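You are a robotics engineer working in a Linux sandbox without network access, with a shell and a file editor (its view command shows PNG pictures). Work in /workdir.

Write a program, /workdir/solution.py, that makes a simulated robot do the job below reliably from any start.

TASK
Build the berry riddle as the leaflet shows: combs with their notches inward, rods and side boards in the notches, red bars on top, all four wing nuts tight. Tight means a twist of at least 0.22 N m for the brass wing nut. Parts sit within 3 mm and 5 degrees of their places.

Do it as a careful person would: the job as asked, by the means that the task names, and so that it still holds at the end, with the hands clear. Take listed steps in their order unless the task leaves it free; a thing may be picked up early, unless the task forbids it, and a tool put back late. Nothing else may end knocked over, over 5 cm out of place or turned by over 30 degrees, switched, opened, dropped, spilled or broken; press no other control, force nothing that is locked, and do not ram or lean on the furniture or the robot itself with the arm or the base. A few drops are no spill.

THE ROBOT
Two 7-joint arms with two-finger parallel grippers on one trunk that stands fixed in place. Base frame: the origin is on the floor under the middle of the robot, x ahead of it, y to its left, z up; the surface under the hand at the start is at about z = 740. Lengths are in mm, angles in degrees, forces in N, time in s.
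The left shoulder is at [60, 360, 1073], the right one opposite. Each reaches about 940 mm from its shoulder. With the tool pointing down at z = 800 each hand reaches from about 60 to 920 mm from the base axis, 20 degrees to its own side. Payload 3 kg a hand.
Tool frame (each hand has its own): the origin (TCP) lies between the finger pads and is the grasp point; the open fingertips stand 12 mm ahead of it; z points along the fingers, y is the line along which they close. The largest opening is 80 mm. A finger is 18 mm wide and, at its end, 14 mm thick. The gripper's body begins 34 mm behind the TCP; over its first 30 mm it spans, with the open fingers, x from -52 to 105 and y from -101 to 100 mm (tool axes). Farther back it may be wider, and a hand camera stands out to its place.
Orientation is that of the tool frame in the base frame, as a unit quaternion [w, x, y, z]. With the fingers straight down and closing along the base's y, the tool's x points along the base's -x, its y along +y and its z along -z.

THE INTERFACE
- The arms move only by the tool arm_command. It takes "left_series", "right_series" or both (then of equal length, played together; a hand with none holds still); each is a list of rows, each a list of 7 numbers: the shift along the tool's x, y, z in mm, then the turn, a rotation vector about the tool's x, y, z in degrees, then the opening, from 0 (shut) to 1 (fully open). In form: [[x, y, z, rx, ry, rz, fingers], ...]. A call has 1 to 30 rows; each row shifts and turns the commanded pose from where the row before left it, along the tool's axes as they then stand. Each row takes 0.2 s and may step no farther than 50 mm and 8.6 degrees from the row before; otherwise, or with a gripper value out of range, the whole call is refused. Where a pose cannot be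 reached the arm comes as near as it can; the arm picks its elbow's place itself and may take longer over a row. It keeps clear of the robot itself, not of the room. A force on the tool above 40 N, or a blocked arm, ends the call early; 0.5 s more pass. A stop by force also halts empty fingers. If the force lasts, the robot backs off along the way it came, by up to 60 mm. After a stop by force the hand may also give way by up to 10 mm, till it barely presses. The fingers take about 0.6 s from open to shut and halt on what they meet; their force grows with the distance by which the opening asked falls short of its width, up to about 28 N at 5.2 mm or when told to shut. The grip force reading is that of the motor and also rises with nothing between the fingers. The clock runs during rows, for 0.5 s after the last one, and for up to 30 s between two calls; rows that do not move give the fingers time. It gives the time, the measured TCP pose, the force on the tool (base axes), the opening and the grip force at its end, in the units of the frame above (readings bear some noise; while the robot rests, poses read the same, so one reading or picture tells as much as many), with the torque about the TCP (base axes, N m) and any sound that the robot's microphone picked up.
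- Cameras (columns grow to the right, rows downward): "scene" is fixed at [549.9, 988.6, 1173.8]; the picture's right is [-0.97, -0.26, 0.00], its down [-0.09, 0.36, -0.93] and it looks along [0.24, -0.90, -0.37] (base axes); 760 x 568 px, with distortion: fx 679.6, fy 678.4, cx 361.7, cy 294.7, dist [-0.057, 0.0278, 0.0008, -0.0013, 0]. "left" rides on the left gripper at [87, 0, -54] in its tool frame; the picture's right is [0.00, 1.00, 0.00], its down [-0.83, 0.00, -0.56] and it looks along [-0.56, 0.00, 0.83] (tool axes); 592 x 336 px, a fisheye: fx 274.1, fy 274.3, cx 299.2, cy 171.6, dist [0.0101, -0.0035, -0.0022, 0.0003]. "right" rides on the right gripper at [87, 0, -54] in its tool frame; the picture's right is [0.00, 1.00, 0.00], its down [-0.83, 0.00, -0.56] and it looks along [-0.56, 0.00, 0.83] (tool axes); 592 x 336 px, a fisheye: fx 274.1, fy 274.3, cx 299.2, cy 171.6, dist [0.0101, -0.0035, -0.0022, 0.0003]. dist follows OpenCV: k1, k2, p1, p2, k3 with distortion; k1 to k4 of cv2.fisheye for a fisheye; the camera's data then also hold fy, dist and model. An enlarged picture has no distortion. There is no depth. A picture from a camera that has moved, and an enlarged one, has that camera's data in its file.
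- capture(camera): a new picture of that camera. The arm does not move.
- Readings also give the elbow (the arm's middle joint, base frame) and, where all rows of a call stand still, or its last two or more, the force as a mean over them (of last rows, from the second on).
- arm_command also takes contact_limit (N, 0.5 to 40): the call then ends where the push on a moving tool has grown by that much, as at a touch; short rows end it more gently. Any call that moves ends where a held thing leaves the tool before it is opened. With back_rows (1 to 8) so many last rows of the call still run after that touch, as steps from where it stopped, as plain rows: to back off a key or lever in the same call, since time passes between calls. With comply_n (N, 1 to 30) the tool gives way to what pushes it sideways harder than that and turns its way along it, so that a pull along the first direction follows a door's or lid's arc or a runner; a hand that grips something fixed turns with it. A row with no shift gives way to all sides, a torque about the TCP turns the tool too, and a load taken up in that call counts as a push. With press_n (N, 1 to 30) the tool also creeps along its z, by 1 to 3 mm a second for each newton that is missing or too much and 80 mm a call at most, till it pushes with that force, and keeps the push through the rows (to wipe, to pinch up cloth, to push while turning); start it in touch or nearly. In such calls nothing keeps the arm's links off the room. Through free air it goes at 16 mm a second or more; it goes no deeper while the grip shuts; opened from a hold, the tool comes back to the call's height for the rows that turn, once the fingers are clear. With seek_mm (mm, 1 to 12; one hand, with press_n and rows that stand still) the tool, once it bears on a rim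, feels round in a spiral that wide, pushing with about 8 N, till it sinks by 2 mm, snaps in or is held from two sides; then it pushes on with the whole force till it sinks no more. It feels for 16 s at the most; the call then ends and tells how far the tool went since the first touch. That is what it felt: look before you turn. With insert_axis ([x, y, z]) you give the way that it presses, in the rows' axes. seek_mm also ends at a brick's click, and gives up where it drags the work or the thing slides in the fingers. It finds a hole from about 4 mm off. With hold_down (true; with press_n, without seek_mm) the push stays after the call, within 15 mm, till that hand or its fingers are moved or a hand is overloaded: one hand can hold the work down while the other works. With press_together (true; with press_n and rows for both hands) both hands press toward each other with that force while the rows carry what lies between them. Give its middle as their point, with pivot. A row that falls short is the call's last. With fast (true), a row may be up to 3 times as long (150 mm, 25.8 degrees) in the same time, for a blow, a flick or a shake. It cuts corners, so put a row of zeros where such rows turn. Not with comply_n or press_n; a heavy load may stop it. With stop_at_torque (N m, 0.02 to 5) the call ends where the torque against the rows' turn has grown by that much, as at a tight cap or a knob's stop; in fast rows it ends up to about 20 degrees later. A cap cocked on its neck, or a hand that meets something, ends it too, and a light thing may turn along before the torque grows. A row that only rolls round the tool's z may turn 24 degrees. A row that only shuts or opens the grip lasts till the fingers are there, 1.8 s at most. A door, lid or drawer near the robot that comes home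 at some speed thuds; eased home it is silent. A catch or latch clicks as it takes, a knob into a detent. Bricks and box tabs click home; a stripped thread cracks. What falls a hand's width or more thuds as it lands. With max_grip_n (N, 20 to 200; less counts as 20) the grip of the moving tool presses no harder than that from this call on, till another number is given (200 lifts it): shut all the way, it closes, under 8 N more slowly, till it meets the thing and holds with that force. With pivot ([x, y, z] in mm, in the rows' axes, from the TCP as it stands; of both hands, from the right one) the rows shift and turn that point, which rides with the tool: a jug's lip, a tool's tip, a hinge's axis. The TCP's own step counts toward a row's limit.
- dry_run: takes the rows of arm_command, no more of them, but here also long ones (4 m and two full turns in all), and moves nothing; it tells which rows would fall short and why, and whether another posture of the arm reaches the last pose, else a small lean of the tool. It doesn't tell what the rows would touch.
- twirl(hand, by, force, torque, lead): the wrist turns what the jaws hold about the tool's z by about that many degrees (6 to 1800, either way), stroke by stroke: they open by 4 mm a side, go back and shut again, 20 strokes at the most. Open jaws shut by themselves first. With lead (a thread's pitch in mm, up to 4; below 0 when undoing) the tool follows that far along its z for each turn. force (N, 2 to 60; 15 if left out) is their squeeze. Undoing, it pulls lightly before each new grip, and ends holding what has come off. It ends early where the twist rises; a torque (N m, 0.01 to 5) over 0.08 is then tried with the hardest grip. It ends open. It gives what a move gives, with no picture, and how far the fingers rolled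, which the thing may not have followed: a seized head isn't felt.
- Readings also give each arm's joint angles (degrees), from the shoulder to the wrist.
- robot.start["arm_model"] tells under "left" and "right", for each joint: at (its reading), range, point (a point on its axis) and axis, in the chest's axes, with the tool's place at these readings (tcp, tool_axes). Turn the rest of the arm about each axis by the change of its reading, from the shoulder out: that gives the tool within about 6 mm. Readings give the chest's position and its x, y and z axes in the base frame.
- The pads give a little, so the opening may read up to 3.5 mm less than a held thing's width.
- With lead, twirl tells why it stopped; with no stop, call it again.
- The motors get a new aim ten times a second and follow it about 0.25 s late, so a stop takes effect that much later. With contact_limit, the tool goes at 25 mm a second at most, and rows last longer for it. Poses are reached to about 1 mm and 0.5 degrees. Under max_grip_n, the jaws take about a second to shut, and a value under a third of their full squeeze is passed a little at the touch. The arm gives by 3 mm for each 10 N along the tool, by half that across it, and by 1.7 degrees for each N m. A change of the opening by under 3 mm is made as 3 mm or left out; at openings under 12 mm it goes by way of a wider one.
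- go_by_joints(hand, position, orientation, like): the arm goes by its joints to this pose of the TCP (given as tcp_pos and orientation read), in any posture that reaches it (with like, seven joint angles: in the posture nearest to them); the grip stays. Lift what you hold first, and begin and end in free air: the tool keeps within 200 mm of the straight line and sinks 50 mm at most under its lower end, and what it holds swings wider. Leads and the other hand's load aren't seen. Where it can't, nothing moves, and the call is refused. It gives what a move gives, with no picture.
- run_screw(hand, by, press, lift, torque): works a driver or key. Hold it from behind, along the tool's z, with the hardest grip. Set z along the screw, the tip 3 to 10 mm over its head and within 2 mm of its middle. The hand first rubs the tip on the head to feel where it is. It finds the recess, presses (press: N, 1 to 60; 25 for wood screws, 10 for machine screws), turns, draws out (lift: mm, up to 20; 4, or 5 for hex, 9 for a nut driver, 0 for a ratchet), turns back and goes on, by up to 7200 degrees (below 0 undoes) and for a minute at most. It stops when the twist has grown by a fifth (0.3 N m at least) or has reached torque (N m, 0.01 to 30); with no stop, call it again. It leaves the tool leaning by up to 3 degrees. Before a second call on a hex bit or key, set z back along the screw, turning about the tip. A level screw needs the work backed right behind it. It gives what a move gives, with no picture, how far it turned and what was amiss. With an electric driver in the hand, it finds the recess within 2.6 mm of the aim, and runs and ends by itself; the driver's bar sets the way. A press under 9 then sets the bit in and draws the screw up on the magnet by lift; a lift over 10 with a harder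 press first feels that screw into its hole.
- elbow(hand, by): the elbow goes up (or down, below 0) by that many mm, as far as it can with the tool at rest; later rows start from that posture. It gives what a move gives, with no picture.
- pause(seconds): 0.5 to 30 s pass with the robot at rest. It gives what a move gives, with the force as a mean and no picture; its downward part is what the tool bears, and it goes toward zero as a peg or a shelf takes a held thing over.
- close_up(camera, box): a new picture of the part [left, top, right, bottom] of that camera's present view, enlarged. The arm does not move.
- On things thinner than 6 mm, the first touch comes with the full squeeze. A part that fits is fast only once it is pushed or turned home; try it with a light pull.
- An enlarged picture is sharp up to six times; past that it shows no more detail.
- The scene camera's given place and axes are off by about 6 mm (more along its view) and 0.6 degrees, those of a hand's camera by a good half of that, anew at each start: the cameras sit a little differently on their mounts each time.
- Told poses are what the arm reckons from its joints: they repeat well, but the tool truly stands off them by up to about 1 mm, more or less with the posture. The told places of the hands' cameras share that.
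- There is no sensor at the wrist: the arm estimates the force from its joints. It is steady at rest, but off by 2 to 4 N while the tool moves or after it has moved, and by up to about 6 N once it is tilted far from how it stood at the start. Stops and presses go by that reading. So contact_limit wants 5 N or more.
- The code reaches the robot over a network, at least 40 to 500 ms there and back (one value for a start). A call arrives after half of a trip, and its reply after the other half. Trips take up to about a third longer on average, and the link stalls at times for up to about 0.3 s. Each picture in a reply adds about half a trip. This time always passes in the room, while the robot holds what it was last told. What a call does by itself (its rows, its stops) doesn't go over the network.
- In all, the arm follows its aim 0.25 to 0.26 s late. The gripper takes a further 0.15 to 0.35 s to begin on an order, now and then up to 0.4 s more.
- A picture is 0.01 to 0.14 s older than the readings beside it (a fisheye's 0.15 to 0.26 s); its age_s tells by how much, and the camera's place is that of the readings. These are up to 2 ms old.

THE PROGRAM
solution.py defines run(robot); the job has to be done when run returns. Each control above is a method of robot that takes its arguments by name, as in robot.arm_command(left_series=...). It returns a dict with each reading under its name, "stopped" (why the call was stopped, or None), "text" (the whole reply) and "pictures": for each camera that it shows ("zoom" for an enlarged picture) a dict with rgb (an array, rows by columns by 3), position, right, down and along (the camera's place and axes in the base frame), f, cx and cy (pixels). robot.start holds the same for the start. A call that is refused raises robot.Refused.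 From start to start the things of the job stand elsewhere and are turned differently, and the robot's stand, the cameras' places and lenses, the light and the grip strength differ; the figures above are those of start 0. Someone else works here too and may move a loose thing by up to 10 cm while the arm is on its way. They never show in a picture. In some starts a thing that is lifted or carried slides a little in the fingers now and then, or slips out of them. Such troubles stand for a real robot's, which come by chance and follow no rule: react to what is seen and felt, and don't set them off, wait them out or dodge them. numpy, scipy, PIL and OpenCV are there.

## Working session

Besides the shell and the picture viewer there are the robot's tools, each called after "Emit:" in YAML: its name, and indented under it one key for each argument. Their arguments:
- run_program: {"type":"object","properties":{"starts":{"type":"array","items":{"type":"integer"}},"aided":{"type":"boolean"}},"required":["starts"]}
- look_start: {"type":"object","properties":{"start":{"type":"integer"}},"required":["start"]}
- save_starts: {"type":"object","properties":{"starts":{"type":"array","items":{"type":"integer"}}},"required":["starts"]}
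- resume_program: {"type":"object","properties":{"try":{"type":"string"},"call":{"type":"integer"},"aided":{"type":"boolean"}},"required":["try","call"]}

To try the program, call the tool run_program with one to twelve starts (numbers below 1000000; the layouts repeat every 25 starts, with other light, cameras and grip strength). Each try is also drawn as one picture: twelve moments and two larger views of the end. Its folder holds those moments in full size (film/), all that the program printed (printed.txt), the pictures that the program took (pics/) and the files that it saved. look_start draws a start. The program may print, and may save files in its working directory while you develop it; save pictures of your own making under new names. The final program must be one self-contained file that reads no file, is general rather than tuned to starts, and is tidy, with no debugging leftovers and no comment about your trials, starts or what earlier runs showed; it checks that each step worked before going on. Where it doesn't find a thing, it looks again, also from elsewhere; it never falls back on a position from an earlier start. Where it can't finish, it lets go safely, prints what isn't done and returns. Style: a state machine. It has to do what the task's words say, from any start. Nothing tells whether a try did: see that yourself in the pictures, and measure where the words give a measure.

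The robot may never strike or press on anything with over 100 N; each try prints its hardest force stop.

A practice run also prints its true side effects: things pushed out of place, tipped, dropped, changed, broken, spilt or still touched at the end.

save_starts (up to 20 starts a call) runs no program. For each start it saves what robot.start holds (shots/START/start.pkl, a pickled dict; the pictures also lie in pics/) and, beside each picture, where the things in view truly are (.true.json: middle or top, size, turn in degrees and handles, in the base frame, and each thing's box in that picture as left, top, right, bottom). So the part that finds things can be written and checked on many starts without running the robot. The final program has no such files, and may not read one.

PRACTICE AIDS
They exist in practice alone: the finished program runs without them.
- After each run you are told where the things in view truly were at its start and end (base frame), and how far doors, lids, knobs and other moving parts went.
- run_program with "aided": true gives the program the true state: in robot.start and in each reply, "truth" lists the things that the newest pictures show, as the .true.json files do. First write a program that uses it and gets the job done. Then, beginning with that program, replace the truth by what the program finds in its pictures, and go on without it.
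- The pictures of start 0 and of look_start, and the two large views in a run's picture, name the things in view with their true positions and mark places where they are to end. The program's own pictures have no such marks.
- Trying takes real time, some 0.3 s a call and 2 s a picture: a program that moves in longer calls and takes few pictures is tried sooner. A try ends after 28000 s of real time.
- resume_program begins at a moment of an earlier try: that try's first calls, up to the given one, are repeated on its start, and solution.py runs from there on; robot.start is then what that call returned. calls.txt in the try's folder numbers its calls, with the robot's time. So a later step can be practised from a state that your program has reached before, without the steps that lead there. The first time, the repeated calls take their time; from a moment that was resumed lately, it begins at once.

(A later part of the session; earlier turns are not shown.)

```bash
cd /workdir && tail -n +301 src/70_states.py; cat dev/debug.py dev/r.py dev/build.sh dev/brief.sh dev/lib.py
```

```text
        in_hand = self.take_hold(14)
        way = [base.pose @ inverse(in_hand) for base in bench.base_sweep(bench.site)[1:]]
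        arm.demand(arm.go(*way, stride=8, contact_limit=25))
        bench.set_base(arm.pose @ in_hand)
        self.let_go()
        self.refit_riddle([self.overlook(heading(arm.aim))])
        return State.SURVEY

    def pick(self):
        move, arm = self.move, self.move.arm
        self.held = self.take_hold(GRIPS[move.part.shape].width)
        self.origin, self.attempts = move.part.pose, 0
        arm.demand(arm.go(raised(arm.aim, 16), stride=4, rest=0))
        arm.travel(at_height(arm.aim, TRAVEL_Z))
        self.measure_held(arm.look(self.held_points()))
        return State.APPROACH if move.seat else State.PARK

    def park(self):
        """Sets the carried part down on the table."""
        move, arm, part = self.move, self.arm, self.move.part
        arm.travel(at_height(self.tool_for(move.goal), TRAVEL_Z))
        view = arm.look(np.concatenate([self.held_points(), apply(move.goal, part.shape.skin)]))
        self.measure_held(view)
        if move.goal is not self.origin:
            self.watch_neighbours(view, move.goal)
        tool = self.tool_for(move.goal)
        arm.demand(arm.go(at_height(tool, TRAVEL_Z), raised(tool, 45), stride=30, rest=0))
        arm.sink(45.4, 5, limit=6)
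        if arm.pose[2, 3] > tool[2, 3] + 3:
            raise Setback(f"the {part.shape.name} met something over the table")
        part.pose = move.goal
        self.let_go()
        if move.goal is self.origin:
            return State.RECOVER
        arm.travel(at_height(arm.aim, TRAVEL_Z))
        self.refit(part, [arm.look(part.points)], ON_TABLE[part.shape])
        return State.CHOOSE

    # ------------------------------------------------------------ building in

    def approach(self):
        """Carries the part over the riddle, and measures that."""
        view = self.overlook(heading(self.tool_for(self.seat_pose())))
        self.move.part.pose = view.tool @ self.held
        self.refit_riddle([view])
        return State.AIM

    def aim(self):
        """Holds the part just over its seat and measures the two against each other."""
        arm, bench, shape = self.arm, self.bench, self.move.part.shape
        on_studs = shape not in (ROD, BOARD)
        hover = raised(self.tool_for(self.seat_pose()), ENTRY[shape] + (13 if on_studs else 6))
        arm.demand(arm.go(at_height(hover, max(arm.aim[2, 3], hover[2, 3])), hover, stride=30))
        if on_studs:
            places = [bench.base.pose @ shift(x, y) for x, y in STUD_PLACES]
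            mark = min(places, key=lambda place: distance(place, hover @ shift(x=40)))
            points = apply(mark, corners(box(-8, 8, -8, 8, STUD_TOP - 14, STUD_TOP)))
        else:
            comb = min(bench.open_combs(), key=lambda comb: distance(comb.pose, hover @ MOUNT))
            mark, points = comb.pose, around(comb.points, hover @ shift(x=85), 40)
        view = arm.look(np.concatenate([self.held_points(), points]))
        self.measure_held(view)
        if on_studs:
            play = np.array([1, shape is NUT, 0, 0, 0, 0])   # a comb or a bar hides the stud's top
            found = fit([view], STUD, mark, 2.5 * play, play, bench.solids(bench.base))
        else:
            found = refine([view], COMB, mark, mark, [0.5, 0.5, 0.2, 0, 0, 0], bench.solids(comb))
        if found.support > GOOD_FIT and found.points > 12 and distance(found.pose, mark) < 2.5:
            bench.set_base(shift(*(found.pose[:2, 3] - mark[:2, 3])) @ bench.base.pose)
        hover = raised(self.tool_for(self.seat_pose()), ENTRY[shape] + 3) @ shift(*FEELERS[self.attempts])
        arm.demand(arm.go(raised(hover, 3), hover, stride=8))
        arm.align(hover, *{BOARD: (0.35, 120), ROD: (0.6, 60)}.get(shape, (0.5, 0)))
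        return State.ENTER

    def lower(self, depth):
        """Lowers the carried part, and tells whether it went freely or was pushed up in the fingers."""
        arm, shape, before = self.arm, self.move.part.shape, self.held
        bottom = arm.aim[2, 3] - depth
        stopped = arm.sink(depth, 2, limit=6)
        if shape is NUT:
            stopped = arm.pose[2, 3] > bottom + 2.5
        self.measure_held(arm.look(self.held_points()))
        near_end = np.sign(before[0, 0]) * shape.boxes[:, 1, 0].max() * X
        return not stopped and abs(apply(self.held, near_end) - apply(before, near_end))[2] < 2.2

    def set_outward(self, by):
        """Combs and bars are set outward within their play, which leaves room for the rods and boards."""
        outward = unit((self.seat_pose()[:3, 3] - self.bench.base.pose[:3, 3]) * (X + Y))
        self.arm.demand(self.arm.go(shift(*outward * by) @ self.arm.aim, stride=1))

    def enter(self):
        """Lowers the part a little way into its seat; a bar has to pass the ends of the boards as well."""
        move, arm, shape = self.move, self.arm, self.move.part.shape
        top = arm.aim
        entered = self.lower(3 + min({COMB: 11, BAR: 10, NUT: PLAIN_TIP - 0.5}.get(shape, 7), ENTRY[shape] - move.short))
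        if entered and shape is BAR:
            self.set_outward(1.3 + 0.3 * self.attempts)
            entered = self.lower(9)
        if entered:
            return State.SEAT
        self.attempts += 1
        arm.demand(arm.go(raised(top, 8), stride=5))
        if self.attempts == len(FEELERS):
            raise Setback(f"the {shape.name} does not go into its seat")
        return State.APPROACH if self.attempts % 3 == 1 else State.AIM

    def seat(self):
        """Lowers the part home and lets it go."""
        move, arm, shape = self.move, self.arm, self.move.part.shape
        goal = self.seat_pose()
        if shape is COMB:
            arm.demand(arm.sink(arm.aim[2, 3] - self.tool_for(goal)[2, 3] - 2, 5, limit=10))
            self.set_outward(1.6)
        if shape is NUT:
            arm.open(WING_GAP)
            self.held, move.part.pose = None, raised(goal, ENTRY[NUT] - PLAIN_TIP)
        else:
            if not move.short:
                arm.sink(arm.aim[2, 3] - self.tool_for(goal)[2, 3] + 0.3, 4, limit=8)
            move.part.pose = goal
            self.let_go()
        self.bench.build_in(move.part, move.seat)
        self.surveys = 0
        return State.TIGHTEN if shape is NUT else State.CHECK

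    # ------------------------------------------------------------ the nuts

    def measure_nut(self):
        """Fits the nut on its stud, and tells how high it stands over the bar."""
        nut, home = self.move.part, self.bench.place_of(self.move.seat)
        view = self.arm.look(apply(home, corners(box(-18, 18, -18, 18, 0, 26))))
        found = Fit(nut.pose)
        for turn in (0, -45, 45, 90):
            if found.support < GOOD_FIT:
                guess = flat_pose(*home[:2, 3], nut.pose[2, 3], yaw_of(nut.pose) + turn)
                found = max(found, fit([view], NUT, guess, [2, 2, 3, 0, 0, 25], [0.5, 0.5, 3, 0, 0, 25]), key=lambda each: each.support)
        if found.support < 0.3:
            self.move.seat.part = None
            raise Setback("the nut is not seen on its stud")
        nut.pose = found.pose
        return found.pose[2, 3] - home[2, 3]

    def grip_nut(self, start):
        """Goes round the wings with open fingers, and shuts them on the hub."""
        arm = self.arm
        arm.opening, arm.least_gap = WING_GAP / FULL_GAP, 0.0
        arm.demand(arm.play([STILL] + arm.path(arm.aim, [start], 9)))
        if not arm.shut(GRIPS[NUT].width):
            raise Setback("the fingers did not shut on the nut")

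    def turn_nut(self, end, pace, press, enough):
        """Turns the gripped nut till the hand is at the end of its stroke; tells whether the twist became enough."""
        arm = self.arm
        while (way := (heading(arm.aim) - heading(end) + 90) % 360 - 90) > 2:
            count = math.ceil(way / pace)
            stopped = arm.play([np.array([0, 0, way / 360 * PITCH + press, 0, 0, way]) / count] * count, stop_at_torque=0.35)
            press = 0.0
            if stopped or arm.twist > enough / 2:
                for _ in range(6):
                    arm.play([np.array([0, 0, 0, 0, 0, 4]), STILL, STILL])
                    if not enough / 4 < arm.twist < enough:
                        break
                if arm.twist >= enough:
                    return True
        return False

    def tighten(self):
        """Runs the nut down in half turns, the last ones slowly.

        The twist that it bears is the reading with the fingers shut, less the reading when they have opened.
        """
        seat, nut, arm = self.move.seat, self.move.part, self.use(self.move.arm)
        last = arm.azimuth(nut.pose) + arm.side * np.mean(arm.roll_range) - 90

        def at(yaw):
            return tool_pose(*self.bench.place_of(seat)[:2, 3], TURNING_Z, yaw)

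        def along_wings():
            return at(last + 15 + (yaw_of(nut.pose) - last - 15) % 180)

        if distance(arm.aim, at(0)) > 12:
            self.refit_riddle([self.overlook(heading(along_wings()))])
            arm.travel(raised(along_wings(), 22), gap=WING_GAP)
            arm.demand(arm.sink(22, 5, limit=7))
        height, start, idle = self.measure_nut(), along_wings(), 0.0
        for _ in range(30):
            self.grip_nut(start)
            if self.turn_nut(at(last), 22.5 if height > 1.6 else 6, 1.2 * (height > 5), idle + TIGHT + 0.12):
                loaded = arm.twist
                arm.open(WING_GAP)
                idle, nut.pose = arm.twist, flat_pose(*nut.pose[:2, 3], self.bench.place_of(seat)[2, 3], heading(arm.aim) + 32)
                height, start = self.measure_nut(), along_wings()
                if loaded - idle >= TIGHT:
                    break
            else:
                start, height = at(last + 180), height - PITCH * ((heading(start) - last) % 360) / 360
        else:
            raise Setback("the nut does not become tight")
        arm.demand(arm.go(raised(arm.aim, 24), stride=12, rest=0))
        if height > 2.5:
            raise Setback("the nut binds before it is down")
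        seat.tight = True
        return State.CHOOSE

    # ------------------------------------------------------------ setbacks and the end

    def free_hand(self):
        """Lets go, and rises."""
        arm = self.arm
        self.held = None
        if arm.aim[2, 3] < TRAVEL_Z - 1:
            if arm.gap > 1 and not arm.opening:
                arm.open(arm.gap + RELEASE_GAP)
            arm.least_gap = 0.0
            arm.travel(at_height(arm.aim, TRAVEL_Z))

    def recover(self):
        """A part that the hand still holds goes back to where it lay; then the robot looks at how things stand."""
        if self.uncalibrated:
            return State.CALIBRATE
        if self.held is not None and self.arm.least_gap:
            self.arm.travel(at_height(self.arm.aim, TRAVEL_Z))
            self.move.goal, self.move.seat = self.origin, None
            return State.PARK
        self.free_hand()
        self.unsure = True
        return State.CHECK if len(self.bench.built) > 1 else State.SURVEY

    def finish(self):
        """Sets down what the hand may hold, clears the hands away and tells what is left to do."""
        for seat in self.bench.seats:
            if not seat.part:
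                print(f"Not done: a {seat.shape.name} is not in its place.")
            elif seat.shape is NUT and not seat.tight:
                print("Not done: a nut is not tight.")
        if self.held is not None and self.arm.least_gap:
            self.arm.travel(at_height(self.tool_for(self.origin), TRAVEL_Z))
            self.arm.sink(TRAVEL_Z - self.tool_for(self.origin)[2, 3], 5, limit=6)
        self.free_hand()
        self.use(None)
        return None


def run(robot):
    job, state = Job(robot), State.CALIBRATE
    while state:
        state = job.step(state)


# ================================================================ dev hooks
import pickle as _pk, os as _os, time as _time, traceback as _tb
RESUME = None
np.set_printoptions(precision=2, suppress=True, linewidth=220)
_LOG = open('log.txt', 'w', buffering=1); _G = dict(calls=0, views=0, t=0.0)
_print = print
def log(*a): _print(*a, file=_LOG)
def print(*a): _print(*a); log('!!', *a)
def _p(T): return np.r_[T[:3, 3], yaw_of(T), tilt_of(T)]
class _Proxy:
    def __init__(self, r): self._r = r; self.start = r.start; self.Refused = r.Refused
    def __getattr__(self, n):
        def f(**k):
            _G['calls'] += 1; r = getattr(self._r, n)(**k); _G['t'] = r.get('time', _G['t'])
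            if r.get('stopped'): log('    stop c%d' % _G['calls'], r['stopped'][:200])
            if 'ound' in r.get('text', '') and n != 'close_up':
                log('    snd c%d' % _G['calls'], [l for l in r['text'].split('\n') if 'ound' in l])
            if 'truth' in r: _G['truth'] = r['truth']
            return r
        return f
_SH = {s.name: s for s in (BASE, BAR, COMB, ROD, BOARD, NUT, STUD)}
class _P(_pk.Pickler):
    def persistent_id(self, o):
        if isinstance(o, Shape): return ('shape', o.name)
        if isinstance(o, _Proxy): return ('robot', 0)
        if o is _G['robot'].Refused: return ('refused', 0)
        if isinstance(o, type) and o.__name__ in globals() and globals()[o.__name__] is o: return ('cls', o.__name__)
    def reducer_override(self, o):
        if type(o).__name__ in globals() and globals()[type(o).__name__] is type(o) and not isinstance(o, enum.Enum) and type(o).__name__ != 'Rotation':
            return (object.__new__, (type(o),), o.__dict__)
        return NotImplemented
class _U(_pk.Unpickler):
    def persistent_load(self, i): return _SH[i[1]] if i[0] == 'shape' else _G['robot'] if i[0] == 'robot' else _G['robot'].Refused if i[0] == 'refused' else globals()[i[1]]
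_look = Arm.look
def _look2(self, *a, **k):
    v = _look(self, *a, **k); _G['views'] += 1; v.n = _G['views']; j = _G['job']
    d = {k: x for k, x in v.__dict__.items() if k not in ('lab', 'rgb')}; d['png'] = cv2.imencode('.jpg', v.rgb, [1, 97, cv2.IMWRITE_JPEG_SAMPLING_FACTOR, cv2.IMWRITE_JPEG_SAMPLING_FACTOR_444])[1]
    d['parts'] = [(p.shape.name, p.pose) for p in j.bench.parts if p]; d['held'] = j.held; d['state'] = _G['state']
    d['part'] = j.move and j.move.part.shape.name
    _pk.dump(d, _G['vf']); _G['vf'].flush(); return v
Arm.look = _look2
def _wrap(name):
    f = globals()[name]
    def g(views, shape, pose, *a, **k):
        _G['d'] = _G.get('d', 0) + 1
        try: r = f(views, shape, pose, *a, **k)
        finally: _G['d'] -= 1
        if not _G['d'] and not _G.get('quiet'): log('    %s v%d %s s%.2f n%d' % (name, views[0].n, shape.name, r.support, r.points), difference(pose, r.pose))
        if not _G['d'] and not _G.get('quiet'): _pk.dump((views[0].n, shape.name, r.pose), _G['vf'])
        return r
    globals()[name] = g
_wrap('fit'); _wrap('refine')
_find = Survey.find
def _find2(self, *a):
    _G['quiet'] = 1; r = _find(self, *a); _G['quiet'] = 0
    log('    found', '; '.join('%s %.0f %.0f %.0f y%.0f t%.0f' % (p.shape.name, *_p(p.pose)) for p in r)); return r
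Survey.find = _find2
_align = Arm.align
def _align2(self, goal, *a):
    c = _G['calls']; e = difference(goal, self.pose); _align(self, goal, *a); log('    align', e, '->', difference(goal, self.pose), _G['calls'] - c)
Arm.align = _align2
_sink = Arm.sink
def _sink2(self, by, *a, **k):
    g = raised(self.aim, -by); r = _sink(self, by, *a, **k); log('    sink %.1f' % by, difference(g, self.pose), 'F', self.force); return r
Arm.sink = _sink2
_shut = Arm.shut
def _shut2(self, g):
    r = _shut(self, g)
    if _G['state'] != 'TIGHTEN' or not r: log('    shut %.1f -> %.1f' % (g, self.gap))
    return r
Arm.shut = _shut2
_turn = Job.turn_nut
def _turn2(self, *a, **k):
    r = _turn(self, *a, **k); m = self.arm; log('    turn', a[1], _p(m.pose)[:3], 'h%.0f' % heading(m.pose), 'F', m.force, 'T', m.twist, 'gap', m.gap, r, 't%.0f' % _G['t']); return r
Job.turn_nut = _turn2
_open = Arm.open
def _open2(self, g):
    t = self.twist; _open(self, g)
    if _G['state'] == 'TIGHTEN' and g: log('    opened: twist', t, '->', self.twist)
Arm.open = _open2
def run(robot):
    _G['robot'] = _Proxy(robot); _G['vf'] = open('views.pk', 'wb'); sf = open('states.pk', 'wb'); t0 = _time.time()
    if RESUME:
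        f = open(RESUME[0] + '/states.pk', 'rb'); _G['calls'] = RESUME[1]
        while True:
            c, name, blob = _pk.load(f)
            if c == RESUME[1] and (len(RESUME) < 3 or name == RESUME[2]): break
        import io, zlib; job = _U(io.BytesIO(zlib.decompress(blob))).load(); state = State[name]
        if 'patch_job' in globals(): patch_job(job)
    else: job, state = Job(_G['robot']), State.CALIBRATE
    _G['job'] = job
    while state:
        import io, zlib; b = io.BytesIO(); _P(b).dump(job); _pk.dump((_G['calls'], state.name, zlib.compress(b.getvalue(), 1)), sf); sf.flush()
        m = job.move; _G['state'] = state.name
        log('%s c%d t%.0f r%.0f' % (state.name, _G['calls'], _G['t'], _time.time() - t0), *(['%s %s at' % (m.arm.name, m.part.shape.name), _p(m.part.pose), 'to', _p(m.goal), 'grasp', inverse(m.grasp)[:3, 3], 'gap', m.gap, 'short', m.short] if state.name in ('PICK', 'DRAW_BASE') else []))
        try: state = job.step(state)
        except Exception: log(_tb.format_exc()); raise
    log('END c%d t%.0f r%.0f' % (_G['calls'], _G['t'], _time.time() - t0), job.arms[0].corrections and {k: difference(np.eye(4), v) for k, v in job.arms[0].corrections.items()})
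RESUME = ('/workdir/runs/021_start2', 413, 'CHECK')
def patch_job(job):
    for p in job.bench.parts:
        u, s, vt = np.linalg.svd(p.pose[:3, :3]); log(s); p.pose = frame(p.pose[:3, 3], u @ vt)
#!/bin/bash
# build.sh [extra files] : solution.py = src/* + extras
cd /workdir; cat src/*.py "$@" > solution.py; python3 -m py_compile solution.py && wc -l solution.py
#!/bin/bash
# brief.sh RUN : one line per move
d=$(ls -d /workdir/runs/$1* | head -1)
grep "^[A-Z!]" $d/log.txt | sed -E 's/ +/ /g; s/\.[0-9]*//g; s/ grasp.*//' | awk '{printf "%s | ", ($1 ~ /!!|END/) ? substr($0,1,110) : ($1 ~ /PICK|DRAW/) ? $1" "$2" "$4" "$5" "$6" "$8 $9" "$10" "$11" "$12 : substr($1,1,3) $2} /CHOOSE/ {print ""}' | cut -c1-400
import sys,glob; sys.path.insert(0,'/workdir/dev')
for _f in sorted(glob.glob('/workdir/src/*.py')): exec(compile(open(_f).read(),_f,'exec'))
from v import *
np.set_printoptions(precision=2,suppress=True,linewidth=200)
def draw(view,items,others=(),scale=1,im=None):
    if im is None: im=cv2.resize(view.rgb[:,:,::-1],None,fx=scale,fy=scale,interpolation=cv2.INTER_CUBIC).copy()
    for shape,pose in items:
        s=Scan(view,shape,pose,others)
        if not len(s.points): continue
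        pl,w=s.peaks(2)
        for p,a,b in zip(s.pixels,pl,w):
            q=(p+0.5)*scale-0.5
            cv2.circle(im,(int(q[0]*16),int(q[1]*16)),14,(0,255,0) if abs(a)<1.2 and b>.25 else (255,0,255),-1,cv2.LINE_AA,4)
    return im
def p6(T): return np.r_[T[:3,3],yaw_of(T),tilt_of(T)]
def rect(view,T,u0,u1,v0,v1,s=8,grid=True):
    """picture of the plane z=0 of frame T"""
    us=np.arange(u0,u1,1/s); vs=np.arange(v1,v0,-1/s); U,Vv=np.meshgrid(us,vs)
    px,_=view.project(apply(T,np.c_[U.ravel(),Vv.ravel(),0*U.ravel()]))
    im=cv2.remap(view.rgb[:,:,::-1],px.reshape(*U.shape,2).astype(np.float32),None,cv2.INTER_CUBIC)
    if grid:
        im=im.copy()
        for u in range(int(np.ceil(u0)),int(u1)):
            x=int(round((u-u0)*s)); cv2.line(im,(x,0),(x,10 if u%5==0 else 4),(255,255,255),1)
            if u%10==0: cv2.putText(im,str(u),(x-8,22),0,.35,(0,255,255),1)
        for v in range(int(np.ceil(v0)),int(v1)):
            y=int(round((v1-v)*s)); cv2.line(im,(0,y),(10 if v%5==0 else 4,y),(255,255,255),1)
            if v%10==0: cv2.putText(im,str(v),(12,y+3),0,.35,(0,255,255),1)
    return im
def edges_along(view,T,a,b,w,thr=2.0):
    a=np.array(a,float);b=np.array(b,float);w=np.array(w,float); L=np.linalg.norm(b-a); t=np.arange(0,L,0.05)
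    P=a+np.outer(t/L,b-a); P=P[:,None]+np.linspace(-1,1,15)[None,:,None]*w
    px,_=view.project(apply(T,P.reshape(-1,3))); c=sample(view.lab,px.reshape(len(t),15,2)).mean(1)
    g=np.linalg.norm(ndimage.gaussian_filter1d(c,3,axis=0,order=1),axis=1)*20
    k=np.where((g>thr)&(g>=ndimage.maximum_filter1d(g,21)))[0]; ax=np.argmax(abs(b-a))
    return ' '.join('%.2f(%d)'%(P[i,7,ax],g[i]) for i in k)
import pickle
def load_views(path):
    out,truth=pickle.load(open(path,'rb')); cor={'left':np.eye(4),'right':np.eye(4)}; V=[]
    for tag,d in out:
        v=View.__new__(View); v.__dict__.update(d); v.corrections=cor; v.tag=tag
        v.lab=cv2.cvtColor(cv2.GaussianBlur(v.rgb.astype(np.float32)/255,(0,0),0.7),cv2.COLOR_RGB2Lab); V.append(v)
    return V,truth,cor
NAMES={'riddle base':BASE,'birch rod':ROD,'notched comb':COMB,'side board':BOARD,'clamp bar':BAR,'brass wing nut':NUT}
def true_parts(truth):
    out=[]
    for t in truth:
        if t['name'] not in NAMES: continue
        s=NAMES[t['name']]; x,y,z=t['centre']
        out.append((s,flat_pose(x,y,z if s is ROD else z-t['size'][2]/2,t['yaw']+(90 if s in(COMB,BAR) else 0))))
    return out
SH={s.name:s for s in (BASE,BAR,COMB,ROD,BOARD,NUT,STUD)}; SH.update(studs=STUD,riddle=BASE)
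def views(run):
    d=glob.glob(f'/workdir/runs/{run}*')[0]; f=open(d+'/views.pk','rb'); V={}
    while True:
        try: e=pickle.load(f)
        except EOFError: return V
        if isinstance(e,tuple): V[e[0]].fits.append((SH[e[1]],e[2])); continue
        v=LazyView.__new__(LazyView); v.__dict__.update(e); v.fits=[]; V[v.n]=v
class LazyView(View):
    def rgb(self): return cv2.imdecode(self.png,1)
    def lab(self): return cv2.cvtColor(cv2.GaussianBlur(self.rgb.astype(np.float32)/255,(0,0),0.7),cv2.COLOR_RGB2Lab)
def recal(V):
    cor=V[1].corrections={'left':np.eye(4),'right':np.eye(4)}
    for v in V.values(): v.corrections=cor
    for o in (1,6):
        vs=[V[i] for i in range(o,o+5)]; b=Survey(vs[:1]).find({BASE:1},[])[0]
        F=[fit([v],BASE,b.pose,[14,14,7,2,2,2]) for v in vs]
        T,e=calibrate_camera(vs,BASE,flat_pose(*b.pose[:2,3],740,yaw_of(b.pose)),F)
        print([round(f.support,2) for f in F],p6(T),round(e,2),difference(np.eye(4),cor[vs[0].hand]))
import io,zlib,types
class _U(pickle.Unpickler):
    def persistent_load(self,i): return SH[i[1]] if i[0]=='shape' else types.SimpleNamespace(Refused=KeyError) if i[0]=='robot' else KeyError if i[0]=='refused' else globals()[i[1]]
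def job_at(run,call,name=None):
    f=open(glob.glob(f'/workdir/runs/{run}*')[0]+'/states.pk','rb')
    while True:
        c,n,b=pickle.load(f)
        if c==call and name in(None,n): return _U(io.BytesIO(zlib.decompress(b))).load()
def bench_map(B):
    im=np.dstack([B.free*120]*3).astype(np.uint8); im[cells(B.fixed)]=(0,0,255)
    for p in B.parts: im[cells(p.points)]=255
    return im[::-1,::-1]
```

```bash
cd /workdir && dev/build.sh dev/debug.py
```

```text
1922 solution.py
```

Emit:
run_program:
  starts: [4,5]

```text
start 4: the program ran to its end; ended at 1493 s after 779 calls; force stops 0; side effects: none; picture: runs/024_start4/film.png
truly, at the start (base frame, mm): riddle base middle [838.0, -14.0, 785.0], turned -89.0 degrees; birch rod middle [770.0, 429.0, 758.0], turned 0.0 degrees; birch rod middle [770.0, 388.0, 758.0], turned 0.0 degrees; birch rod middle [770.0, 347.0, 758.0], turned 0.0 degrees; birch rod middle [770.0, 304.0, 758.0], turned 0.0 degrees; birch rod middle [770.0, 263.0, 758.0], turned 0.0 degrees; birch rod middle [770.0, 222.0, 758.0], turned 0.0 degrees; birch rod middle [770.0, 183.0, 758.0], turned 0.0 degrees; notched comb middle [839.0, -190.0, 750.0], turned -84.0 degrees; side board middle [614.0, -60.0, 759.0], turned -81.0 degrees; clamp bar middle [795.0, -299.0, 753.0], turned -97.0 degrees; notched comb middle [820.0, -241.0, 750.0], turned 90.0 degrees; side board middle [683.0, 20.0, 759.0], turned -99.0 degrees; clamp bar middle [941.0, -378.0, 753.0], turned -103.0 degrees; brass wing nut middle [705.0, -193.0, 750.0], turned -23.0 degrees; brass wing nut middle [627.0, -267.0, 750.0], turned 19.0 degrees
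truly, at the end (base frame, mm): riddle base middle [681.0, -2.0, 785.0], turned -90.0 degrees; birch rod middle [731.0, -2.0, 786.0], turned -90.0 degrees; birch rod middle [697.0, -2.0, 786.0], turned -90.0 degrees; birch rod middle [663.0, -2.0, 786.0], turned -90.0 degrees; birch rod middle [629.0, -2.0, 786.0], turned -90.0 degrees; birch rod middle [714.0, -2.0, 786.0], turned -90.0 degrees; birch rod middle [647.0, -2.0, 786.0], turned 90.0 degrees; birch rod middle [680.0, -3.0, 786.0], turned 90.0 degrees; notched comb middle [680.0, -121.0, 782.0], turned -90.0 degrees; side board middle [747.0, -2.0, 799.0], turned -90.0 degrees; clamp bar middle [681.0, -121.0, 805.0], turned -90.0 degrees; notched comb middle [681.0, 117.0, 782.0], turned 90.0 degrees; side board middle [614.0, -2.0, 799.0], turned -90.0 degrees; clamp bar middle [683.0, 117.0, 805.0], turned -91.0 degrees; brass wing nut middle [763.0, -120.0, 828.0], turned -163.0 degrees; brass wing nut middle [597.0, -119.0, 828.0], turned -12.0 degrees
no way is found to fetch the next part

start 5: the program ran to its end; ended at 1840 s after 842 calls; force stops 0; side effects: none; picture: runs/024_start5/film.png
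truly, at the start (base frame, mm): riddle base middle [854.0, -3.0, 785.0], turned -101.0 degrees; birch rod middle [757.0, 474.0, 746.0], turned 13.0 degrees; birch rod middle [770.0, 388.0, 758.0], turned 0.0 degrees; birch rod middle [770.0, 347.0, 758.0], turned 0.0 degrees; birch rod middle [763.0, 306.0, 758.0], turned 0.0 degrees; birch rod middle [770.0, 263.0, 758.0], turned 0.0 degrees; birch rod middle [770.0, 222.0, 758.0], turned 0.0 degrees; birch rod middle [770.0, 183.0, 758.0], turned 0.0 degrees; notched comb middle [818.0, -188.0, 750.0], turned -92.0 degrees; side board middle [623.0, -46.0, 759.0], turned -98.0 degrees; clamp bar middle [846.0, -292.0, 753.0], turned -85.0 degrees; notched comb middle [833.0, -239.0, 750.0], turned 92.0 degrees; side board middle [680.0, 13.0, 759.0], turned -90.0 degrees; clamp bar middle [834.0, -364.0, 753.0], turned -98.0 degrees; brass wing nut middle [628.0, -226.0, 750.0], turned 18.0 degrees; brass wing nut middle [634.0, -276.0, 750.0], turned -2.0 degrees
truly, at the end (base frame, mm): riddle base middle [680.0, -1.0, 785.0], turned -90.0 degrees; birch rod middle [663.0, -1.0, 786.0], turned -90.0 degrees; birch rod middle [731.0, 0.0, 786.0], turned -90.0 degrees; birch rod middle [697.0, -1.0, 786.0], turned -90.0 degrees; birch rod middle [629.0, -1.0, 786.0], turned -90.0 degrees; birch rod middle [714.0, -1.0, 786.0], turned -90.0 degrees; birch rod middle [646.0, -1.0, 786.0], turned 90.0 degrees; birch rod middle [680.0, -1.0, 786.0], turned 90.0 degrees; notched comb middle [680.0, -119.0, 782.0], turned -90.0 degrees; side board middle [746.0, 0.0, 799.0], turned -90.0 degrees; clamp bar middle [680.0, -120.0, 805.0], turned -90.0 degrees; notched comb middle [679.0, 118.0, 782.0], turned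 90.0 degrees; side board middle [614.0, -1.0, 799.0], turned -90.0 degrees; clamp bar middle [680.0, 118.0, 805.0], turned -90.0 degrees; brass wing nut middle [598.0, -119.0, 828.0], turned 9.0 degrees; brass wing nut middle [597.0, 117.0, 828.0], turned -19.0 degrees
PICK: the board is not seen in the fingers
PICK: the nut is not seen in the fingers
PARK: the nut is not seen in the fingers
PARK: the nut is not seen in the fingers
```

View /workdir/runs/024_start4/film.png

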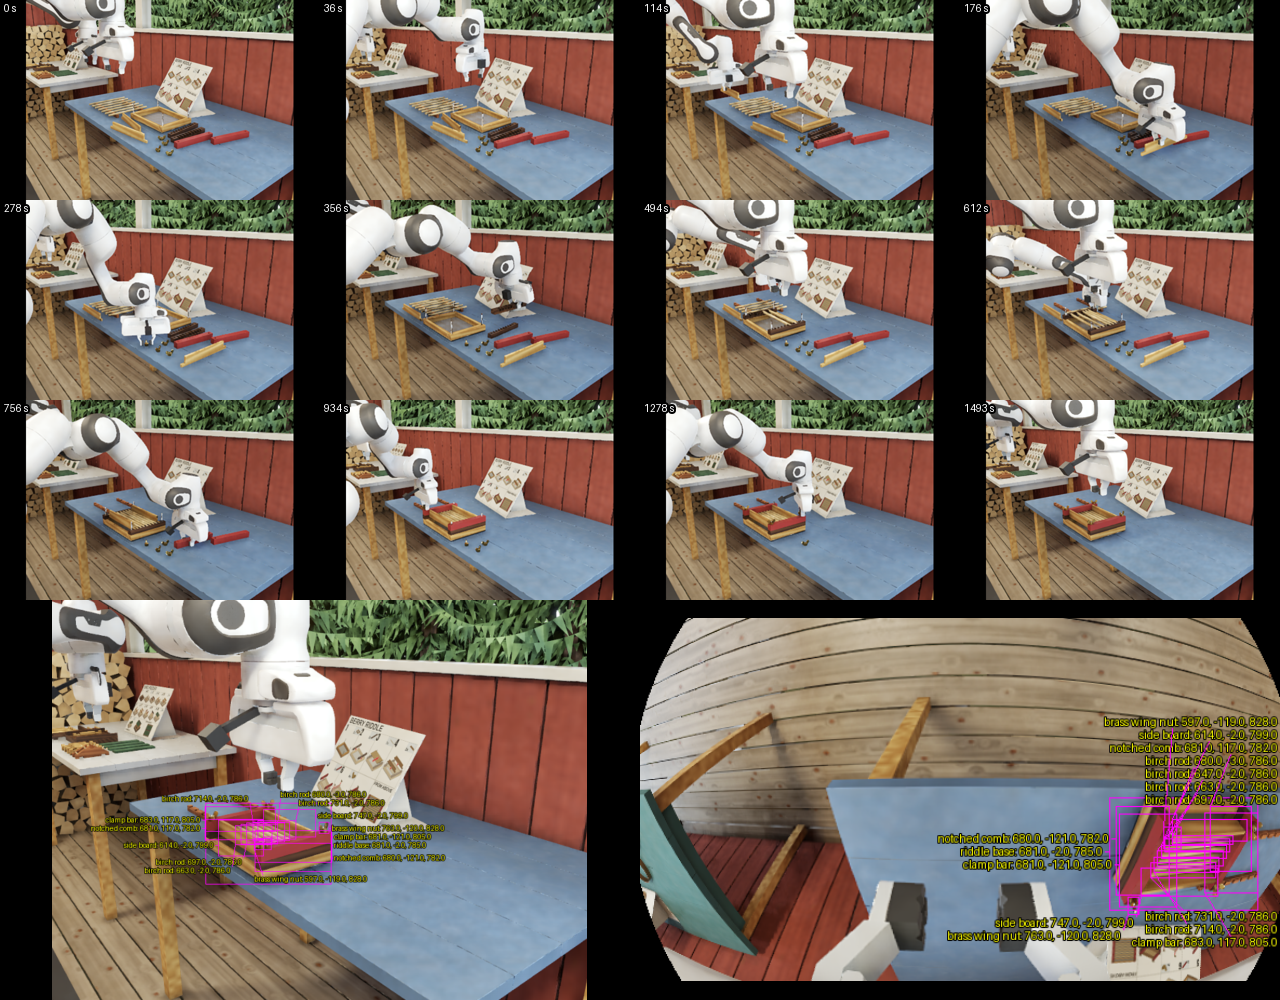

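```bash
cd /workdir; dev/brief.sh 024_start4; echo; dev/brief.sh 024_start5
```

```text
CALc0 | CALc11 | SURc22 | CHOc31 | 
PICK c31 r96 left board [68320 739 81 0 | PARc41 | CHOc49 | 
PICK c49 r150 right board [613-59 740 99 0 | PARc60 | CHOc68 | 
!! no way is found to fetch the next part | RECc68 | SURc68 | CHOc77 | 
PICK c77 r239 right nut [704 -192 740 157 | PARc88 | CHOc96 | 
DRAW_BASE c96 r260 right base [837-13 739 91 0 | SURc108 | CHOc117 | 
PICK c117 r295 right comb [820 -240 740 -179 | APPc128 | AIMc130 | ENTc133 | SEAc135 | CHEc140 | CHOc144 | 
PICK c144 r324 right comb [837 -189 740 6 | APPc154 | AIMc156 | ENTc160 | SEAc162 | CHEc167 | CHOc171 | 
PICK c171 r349 left rod [768429 758 0 0 | APPc182 | AIMc184 | ENTc187 | SEAc189 | CHEc192 | CHOc196 | 
PICK c196 r371 left rod [768388 758 0 0 | APPc206 | AIMc208 | ENTc211 | SEAc213 | CHEc216 | CHOc220 | 
PICK c220 r393 left rod [768347 758 0 0 | APPc230 | AIMc232 | ENTc237 | SEAc239 | CHEc242 | CHOc246 | 
PICK c246 r415 left rod [768304 758 0 0 | APPc256 | AIMc258 | ENTc261 | SEAc263 | CHEc266 | CHOc270 | 
PICK c270 r436 left rod [768263 758 -0 0 | APPc280 | AIMc282 | ENTc285 | SEAc287 | CHEc289 | CHOc293 | 
PICK c293 r457 left rod [768183 758 0 0 | APPc303 | AIMc305 | ENTc308 | SEAc310 | CHEc312 | CHOc316 | 
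PICK c316 r479 left rod [768222 758 -0 0 | APPc326 | AIMc328 | ENTc331 | SEAc333 | CHEc335 | CHOc339 | 
PICK c339 r500 left board [599296 740 90 0 | APPc349 | AIMc351 | ENTc354 | SEAc356 | CHEc359 | CHOc363 | 
PICK c363 r523 right board [738 -412 740 -0 | APPc374 | AIMc376 | ENTc381 | SEAc383 | CHEc386 | CHOc390 | 
PICK c390 r551 right bar [794 -298 740 173 | APPc400 | AIMc402 | ENTc406 | SEAc411 | CHEc414 | CHOc418 | 
PICK c418 r580 right bar [940 -377 740 166 | PARc428 | CHOc436 | 
PICK c436 r594 right bar [899 -352 739 179 | APPc446 | AIMc448 | ENTc451 | SEAc456 | CHEc459 | CHOc463 | 
PICK c463 r622 right nut [642 -318 740 -5 | APPc473 | AIMc475 | ENTc478 | SEAc480 | TIGc481 | CHOc534 | 
PICK c534 r750 right nut [626 -267 740 18 | APPc545 | AIMc547 | ENTc550 | SEAc552 | TIGc553 | CHOc616 | 
PICK c616 r934 right nut [619 -196 740 59 | APPc627 | AIMc629 | ENTc632 | SEAc634 | TIGc635 | CHOc686 | 
PICK c686 r1089 right nut [684 -241 740 -4 | PARc697 | CHOc705 | 
PICK c705 r1109 left nut [619 -195 740 60 | APPc717 | AIMc719 | ENTc724 | SEAc726 | TIGc727 | CHOc777 | 
FINc777 | END c779 t1493 r1250 {'left': array([-1, -1, 2, 0, -0, -0 ]), 'right': array([ 0 , 3, 5 , 0, -0, -0])} | 

CALc0 | CALc11 | SURc22 | CHOc31 | 
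PICK c31 r63 right nut [628 -227 740 18 | PARc42 | CHOc50 | 
PICK c50 r85 left board [67912 740 90 0 | PARc61 | CHOc69 | 
PICK c69 r103 right board [623-47 740 81 0 | PARc80 | CHOc88 | 
DRAW_BASE c88 r121 left base [853-3 740 78 0 | SURc101 | CHOc110 | 
PICK c110 r163 right comb [833 -239 740 -177 | APPc120 | AIMc122 | ENTc125 | SEAc127 | CHEc132 | CHOc136 | 
PICK c136 r193 right comb [817 -188 740 -2 | APPc146 | AIMc148 | ENTc151 | SEAc153 | CHEc158 | CHOc162 | 
PICK c162 r222 left rod [770387 758 -0 0 | APPc173 | AIMc175 | ENTc179 | SEAc181 | CHEc184 | CHOc188 | 
PICK c188 r246 left rod [770346 758 -0 0 | APPc198 | AIMc200 | ENTc204 | SEAc206 | CHEc209 | CHOc213 | 
PICK c213 r269 left rod [757474 746 12 0 | APPc223 | AIMc225 | ENTc229 | SEAc231 | CHEc234 | CHOc238 | 
PICK c238 r292 left rod [762304 759 -0 0] | APPc248 | AIMc250 | ENTc254 | SEAc256 | CHEc259 | CHOc263 | 
PICK c263 r316 left rod [770262 758 -0 0 | APPc273 | AIMc275 | ENTc279 | SEAc281 | CHEc283 | CHOc287 | 
PICK c287 r340 left rod [769182 759 -0 0] | APPc297 | AIMc299 | ENTc303 | SEAc305 | CHEc307 | CHOc311 | 
PICK c311 r365 left rod [769221 759 -0 0] | APPc321 | AIMc323 | ENTc326 | SEAc328 | CHEc330 | CHOc334 | 
PICK c334 r391 left board [600296 740 90 0 | !! PICK: the board is not seen in the fingers | RECc344 | PARc345 | RECc351 | CHEc352 | SURc356 | CHOc365 | 
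PICK c365 r426 left board [602295 740 90 0 | APPc377 | AIMc379 | ENTc390 | SEAc392 | CHEc395 | CHOc399 | 
PICK c399 r461 right board [730 -411 740 0 | APPc410 | AIMc412 | ENTc423 | SEAc425 | CHEc428 | CHOc432 | 
PICK c432 r496 right bar [846 -291 740 5 | APPc442 | AIMc444 | ENTc448 | SEAc453 | CHEc456 | CHOc460 | 
PICK c460 r530 right bar [834 -364 740 172 | APPc470 | AIMc472 | ENTc475 | SEAc480 | CHEc483 | CHOc487 | 
PICK c487 r562 right nut [608 -208 740 61 | APPc497 | AIMc499 | ENTc503 | SEAc505 | TIGc506 | CHOc558 | 
PICK c558 r710 right nut [633 -276 740 -0 | APPc569 | AIMc571 | ENTc574 | SEAc576 | TIGc577 | CHOc632 | 
PICK c632 r890 right nut [653 -359 740 146 | !! PICK: the nut is not seen in the fingers | RECc643 | PARc644 | !! PARK: the nut is not seen in the fingers | RECc646 | PARc647 | !! PARK: the nut is not seen in the fingers | RECc649 | PARc650 | RECc656 | CHEc657 | SURc661 | CHOc670 | 
PICK c670 r932 right nut [654 -362 740 155 | APPc681 | AIMc683 | ENTc686 | SEAc688 | TIGc689 | CHOc741 | 
PICK c741 r1109 right nut [703 -238 740 -2 | PARc752 | CHOc760 | 
PICK c760 r1133 left nut [620 -197 740 -119 | APPc771 | AIMc773 | ENTc778 | APPc781 | AIMc783 | ENTc786 | SEAc788 | TIGc789 | CHOc840 | 
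FINc840 | END c842 t1840 r1288 {'left': array([ 1, -2, 7, 0, 0, 0]), 'right': array([ 0, -0, 2, -0, 0, -0])} | 
```

```bash
cd /workdir && grep -n -B12 -A3 "not seen in the fingers" runs/024_start5/log.txt | cut -c1-200 | head -80; cat dev/show.py
```

```text
383-    refine v107 rod s0.76 n335 [-0.16  0.44  0.06 -0.   -0.01  0.03]
384-CHOOSE c334 t703 r391
385-PICK c334 t703 r391 left board at [600.59 296.65 740.    90.32   0.  ] to [614.36   0.19 780.08  89.57   0.  ] grasp [-38.    0.   33.5] gap 20 short 0
386-    fit v109 board s1.00 n285 [-0.11 -0.04  1.04 -0.04 -0.   -0.19]
387-    refine v109 board s0.99 n284 [-0.01  0.04  0.   -0.   -0.   -0.  ]
388-    fit v110 board s0.95 n239 [-0.11 -0.12  0.41  0.   -0.1   0.02]
389-    refine v110 board s0.96 n238 [-0.78  0.01  0.    0.   -0.    0.  ]
390-    align [-0.45  1.79 -1.71 -0.24  0.08  0.31] -> [-0.45  1.79 -1.71 -0.24  0.08  0.31] 0
391-    sink 32.0 [-0.78  1.57 -1.2  -0.22  0.06  0.28] F [-0.2  2.4  2.6]
392-    shut 8.0 -> 7.4
393-    fit v111 board s0.31 n47 [ 0.65 -0.44 -1.8   0.85  2.79 -0.21]
394-    fit v111 board s0.32 n46 [ 0.91 -0.09 -8.43  0.24  3.52 -0.06]
395:!! PICK: the board is not seen in the fingers
396-RECOVER c344 t723 r400
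397-PARK c345 t725 r401
398-    fit v112 board s0.62 n97 [ 0.71 -0.83  0.35  0.73  0.28 -0.48]
--
643-    fit v168 nut s0.22 n38 [0.17 0.11 0.14 0.   0.   0.34]
644-CHOOSE c632 t1367 r890
645-PICK c632 t1367 r890 right nut at [ 653.73 -359.59  740.    146.03    0.  ] to [ 764.62 -118.6   818.    150.09    0.  ] grasp [ 0.   0.  13.6] gap 28.5 short 0
646-    fit v169 nut s0.92 n87 [ 0.4  -0.03 -0.4  -0.73 -0.02 -0.18]
647-    refine v169 nut s0.94 n90 [ 0.1   0.15 -0.   -0.   -0.    0.05]
648-    fit v170 nut s0.90 n123 [-0.62  0.16 -0.56 -0.05 -0.02  0.07]
649-    refine v170 nut s0.88 n121 [ 0.47  0.01 -0.   -0.   -0.    0.07]
650-    align [ 2.41 -1.58  0.19 -0.14 -0.08  0.12] -> [ 2.41 -1.58  0.19 -0.14 -0.08  0.12] 0
651-    sink 44.4 [ 2.03 -1.68  0.1  -0.17 -0.05  0.14] F [ 0.7 -0.1 -0.5]
652-    shut 16.5 -> 15.4
653-    fit v171 nut s0.18 n25 [  0.63   0.44   1.74  -0.33  -1.08 -11.27]
654-    fit v171 nut s0.23 n30 [  6.08   0.51   4.64  -0.02  -8.31 -10.27]
655:!! PICK: the nut is not seen in the fingers
656-RECOVER c643 t1389 r901
657-PARK c644 t1391 r902
658-    fit v172 nut s0.24 n31 [ -0.68   0.7    1.12   1.08  -0.71 -12.02]
659-    fit v172 nut s0.25 n33 [  1.51   0.99   2.14   2.27  -3.03 -11.79]
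660:!! PARK: the nut is not seen in the fingers
661-RECOVER c646 t1393 r904
662-PARK c647 t1396 r905
663-    fit v173 nut s0.20 n26 [ -0.82   0.73   0.85   0.88  -0.98 -11.42]
664-    fit v173 nut s0.21 n28 [  5.41   0.23   4.74  -0.51  -6.63 -11.16]
665:!! PARK: the nut is not seen in the fingers
666-RECOVER c649 t1398 r907
667-PARK c650 t1400 r908
668-    fit v174 nut s0.25 n32 [ -0.81   0.7    0.89   1.1   -1.09 -12.05]
from lib import *
V=views(sys.argv[1]); w=int(sys.argv[2]); idx=[int(a) for a in sys.argv[3:]]
mont([draw(V[i],V[i].fits) for i in idx],min(len(idx),1800//w),w,labels=[f'{i} {V[i].state}' for i in idx])
```

```bash
cd /workdir && ./py dev/show.py 024_start5 590 110 111 112 170 171 172; grep -c . runs/024_start5/log.txt; grep align runs/024_start5/log.txt | cut -c1-120 | head -70
```

```text
792
    align [-0.27 -0.27 -0.13  0.13 -0.1  -0.04] -> [-0.27 -0.27 -0.13  0.13 -0.1  -0.04] 0
    align [ 0.1   0.69  0.06 -0.24  0.24 -0.35] -> [ 0.1   0.69  0.06 -0.24  0.24 -0.35] 0
    align [ 0.31  0.7   0.15 -0.09 -0.08  0.27] -> [ 0.31  0.7   0.15 -0.09 -0.08  0.27] 0
    align [-1.34  1.11 -2.69 -0.15 -0.03  0.43] -> [-1.34  1.11 -2.69 -0.15 -0.03  0.43] 0
    align [ 0.06 -0.14  0.29 -0.    0.11  0.26] -> [ 0.06 -0.14  0.29 -0.    0.11  0.26] 0
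    align [-0.27  0.28  0.93  0.18 -0.31  0.07] -> [-0.27  0.28  0.93  0.18 -0.31  0.07] 0
    align [ 0.25 -0.35  0.23 -0.03 -0.05  0.23] -> [ 0.25 -0.35  0.23 -0.03 -0.05  0.23] 0
    align [ 0.19 -0.06  0.5  -0.35  0.11 -0.05] -> [ 0.19 -0.06  0.5  -0.35  0.11 -0.05] 0
    align [-1.85 -1.22 -2.13 -0.12 -0.34  0.29] -> [-1.85 -1.22 -2.13 -0.12 -0.34  0.29] 0
    align [-1.46  0.48 -2.25 -0.04  0.07  0.15] -> [-0.54  0.27 -0.66 -0.04  0.07  0.15] 1
    align [-1.45 -1.52 -2.27  0.23 -0.34  0.07] -> [-1.45 -1.52 -2.27  0.23 -0.34  0.07] 0
    align [-1.07  0.69 -1.76 -0.41  0.03  0.09] -> [-0.45  0.08 -0.47 -0.41  0.03  0.09] 1
    align [-1.7  -1.61 -2.31  0.14 -0.22  0.39] -> [-1.7  -1.61 -2.31  0.14 -0.22  0.39] 0
    align [-0.69  0.45 -1.57 -0.18 -0.06  0.25] -> [-0.17 -0.25 -0.17 -0.18 -0.06  0.25] 1
    align [-2.03 -1.68 -2.04 -0.23 -0.34  0.32] -> [-2.03 -1.68 -2.04 -0.23 -0.34  0.32] 0
    align [-0.94  1.03 -1.81 -0.02  0.01  0.22] -> [-0.23  0.11 -0.42 -0.02  0.01  0.22] 1
    align [-1.49 -0.97 -2.28  0.23 -0.34  0.08] -> [-1.49 -0.97 -2.28  0.23 -0.34  0.08] 0
    align [-1.18  0.39 -2.19 -0.44  0.01  0.12] -> [-0.36  0.08 -0.6  -0.44  0.01  0.12] 1
    align [ 1.39  1.94 -2.76  0.    0.46  0.1 ] -> [ 1.39  1.94 -2.76  0.    0.46  0.1 ] 0
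    align [-0.9   0.95 -2.35 -0.22  0.23  0.38] -> [-0.54  0.14  0.44 -0.23  0.23 -0.19] 1
    align [ 1.2   1.48 -2.83  0.    0.34  0.09] -> [ 1.2   1.48 -2.83  0.    0.34  0.09] 0
    align [-0.87  0.3  -1.69 -0.4  -0.05  0.18] -> [-0.87  0.3  -1.69 -0.4  -0.05  0.18] 0
    align [-0.45  1.79 -1.71 -0.24  0.08  0.31] -> [-0.45  1.79 -1.71 -0.24  0.08  0.31] 0
    align [-0.6   2.   -1.52 -0.32  0.    0.11] -> [-0.6   0.4  -0.52 -0.32  0.    0.11] 1
    align [-0.84  0.74 -0.99 -0.2  -0.06  0.31] -> [ 0.07 -0.26  0.1  -0.2  -0.06  0.31] 8
    align [ 0.03 -0.25  0.27  0.23 -0.11 -0.07] -> [ 0.03 -0.25  0.27  0.23 -0.11 -0.07] 0
    align [ 0.01 -0.48  0.33  0.22  0.31  0.28] -> [ 0.    0.42  0.12 -0.11 -0.01 -0.29] 8
    align [-0.58  0.47 -0.06  0.34  0.02  0.01] -> [-0.58  0.47 -0.06  0.34  0.02  0.01] 0
    align [-0.94  0.02  0.83  0.17 -0.25 -0.08] -> [ 0.06  0.02 -0.27  0.17 -0.25 -0.08] 1
    align [ 0.43 -0.02 -0.28 -0.01  0.08  0.03] -> [ 0.43 -0.02 -0.28 -0.01  0.08  0.03] 0
    align [ 0.43 -0.46  0.93 -0.23  0.31  0.18] -> [ 0.43 -0.46  0.93 -0.23  0.31  0.18] 0
    align [-0.1  -0.33  0.22  0.06 -0.1   0.23] -> [-0.1  -0.33  0.22  0.06 -0.1   0.23] 0
    align [-0.84 -0.25  0.38  0.15 -0.15 -0.09] -> [-0.03 -0.02  0.27  0.15 -0.15 -0.09] 1
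    align [-0.08  0.28 -0.07  0.12  0.34 -0.  ] -> [-0.08  0.28 -0.07  0.12  0.34 -0.  ] 0
    align [-0.47  0.43  0.42 -0.12 -0.01 -0.05] -> [-0.47  0.43  0.42 -0.12 -0.01 -0.05] 0
    align [ 2.41 -1.58  0.19 -0.14 -0.08  0.12] -> [ 2.41 -1.58  0.19 -0.14 -0.08  0.12] 0
    align [ 0.21  0.14  0.   -0.11  0.02 -0.13] -> [ 0.21  0.14  0.   -0.11  0.02 -0.13] 0
    align [-0.15 -0.12 -0.03 -0.02  0.17 -0.06] -> [-0.15 -0.12 -0.03 -0.02  0.17 -0.06] 0
    align [ 0.73  0.53 -0.15  0.07 -0.1  -0.33] -> [ 0.73  0.53 -0.15  0.07 -0.1  -0.33] 0
    align [ 1.69  0.11 -1.08  0.33 -0.34 -0.11] -> [ 1.69  0.11 -1.08  0.33 -0.34 -0.11] 0
    align [ 0.65 -1.59 -1.97  0.27 -0.57 -0.01] -> [ 0.34  0.04 -0.06 -0.   -0.4   0.24] 2
    align [ 0.18 -0.4   0.6   0.27  0.12  0.03] -> [ 0.18 -0.4   0.6   0.27  0.12  0.03] 0
```

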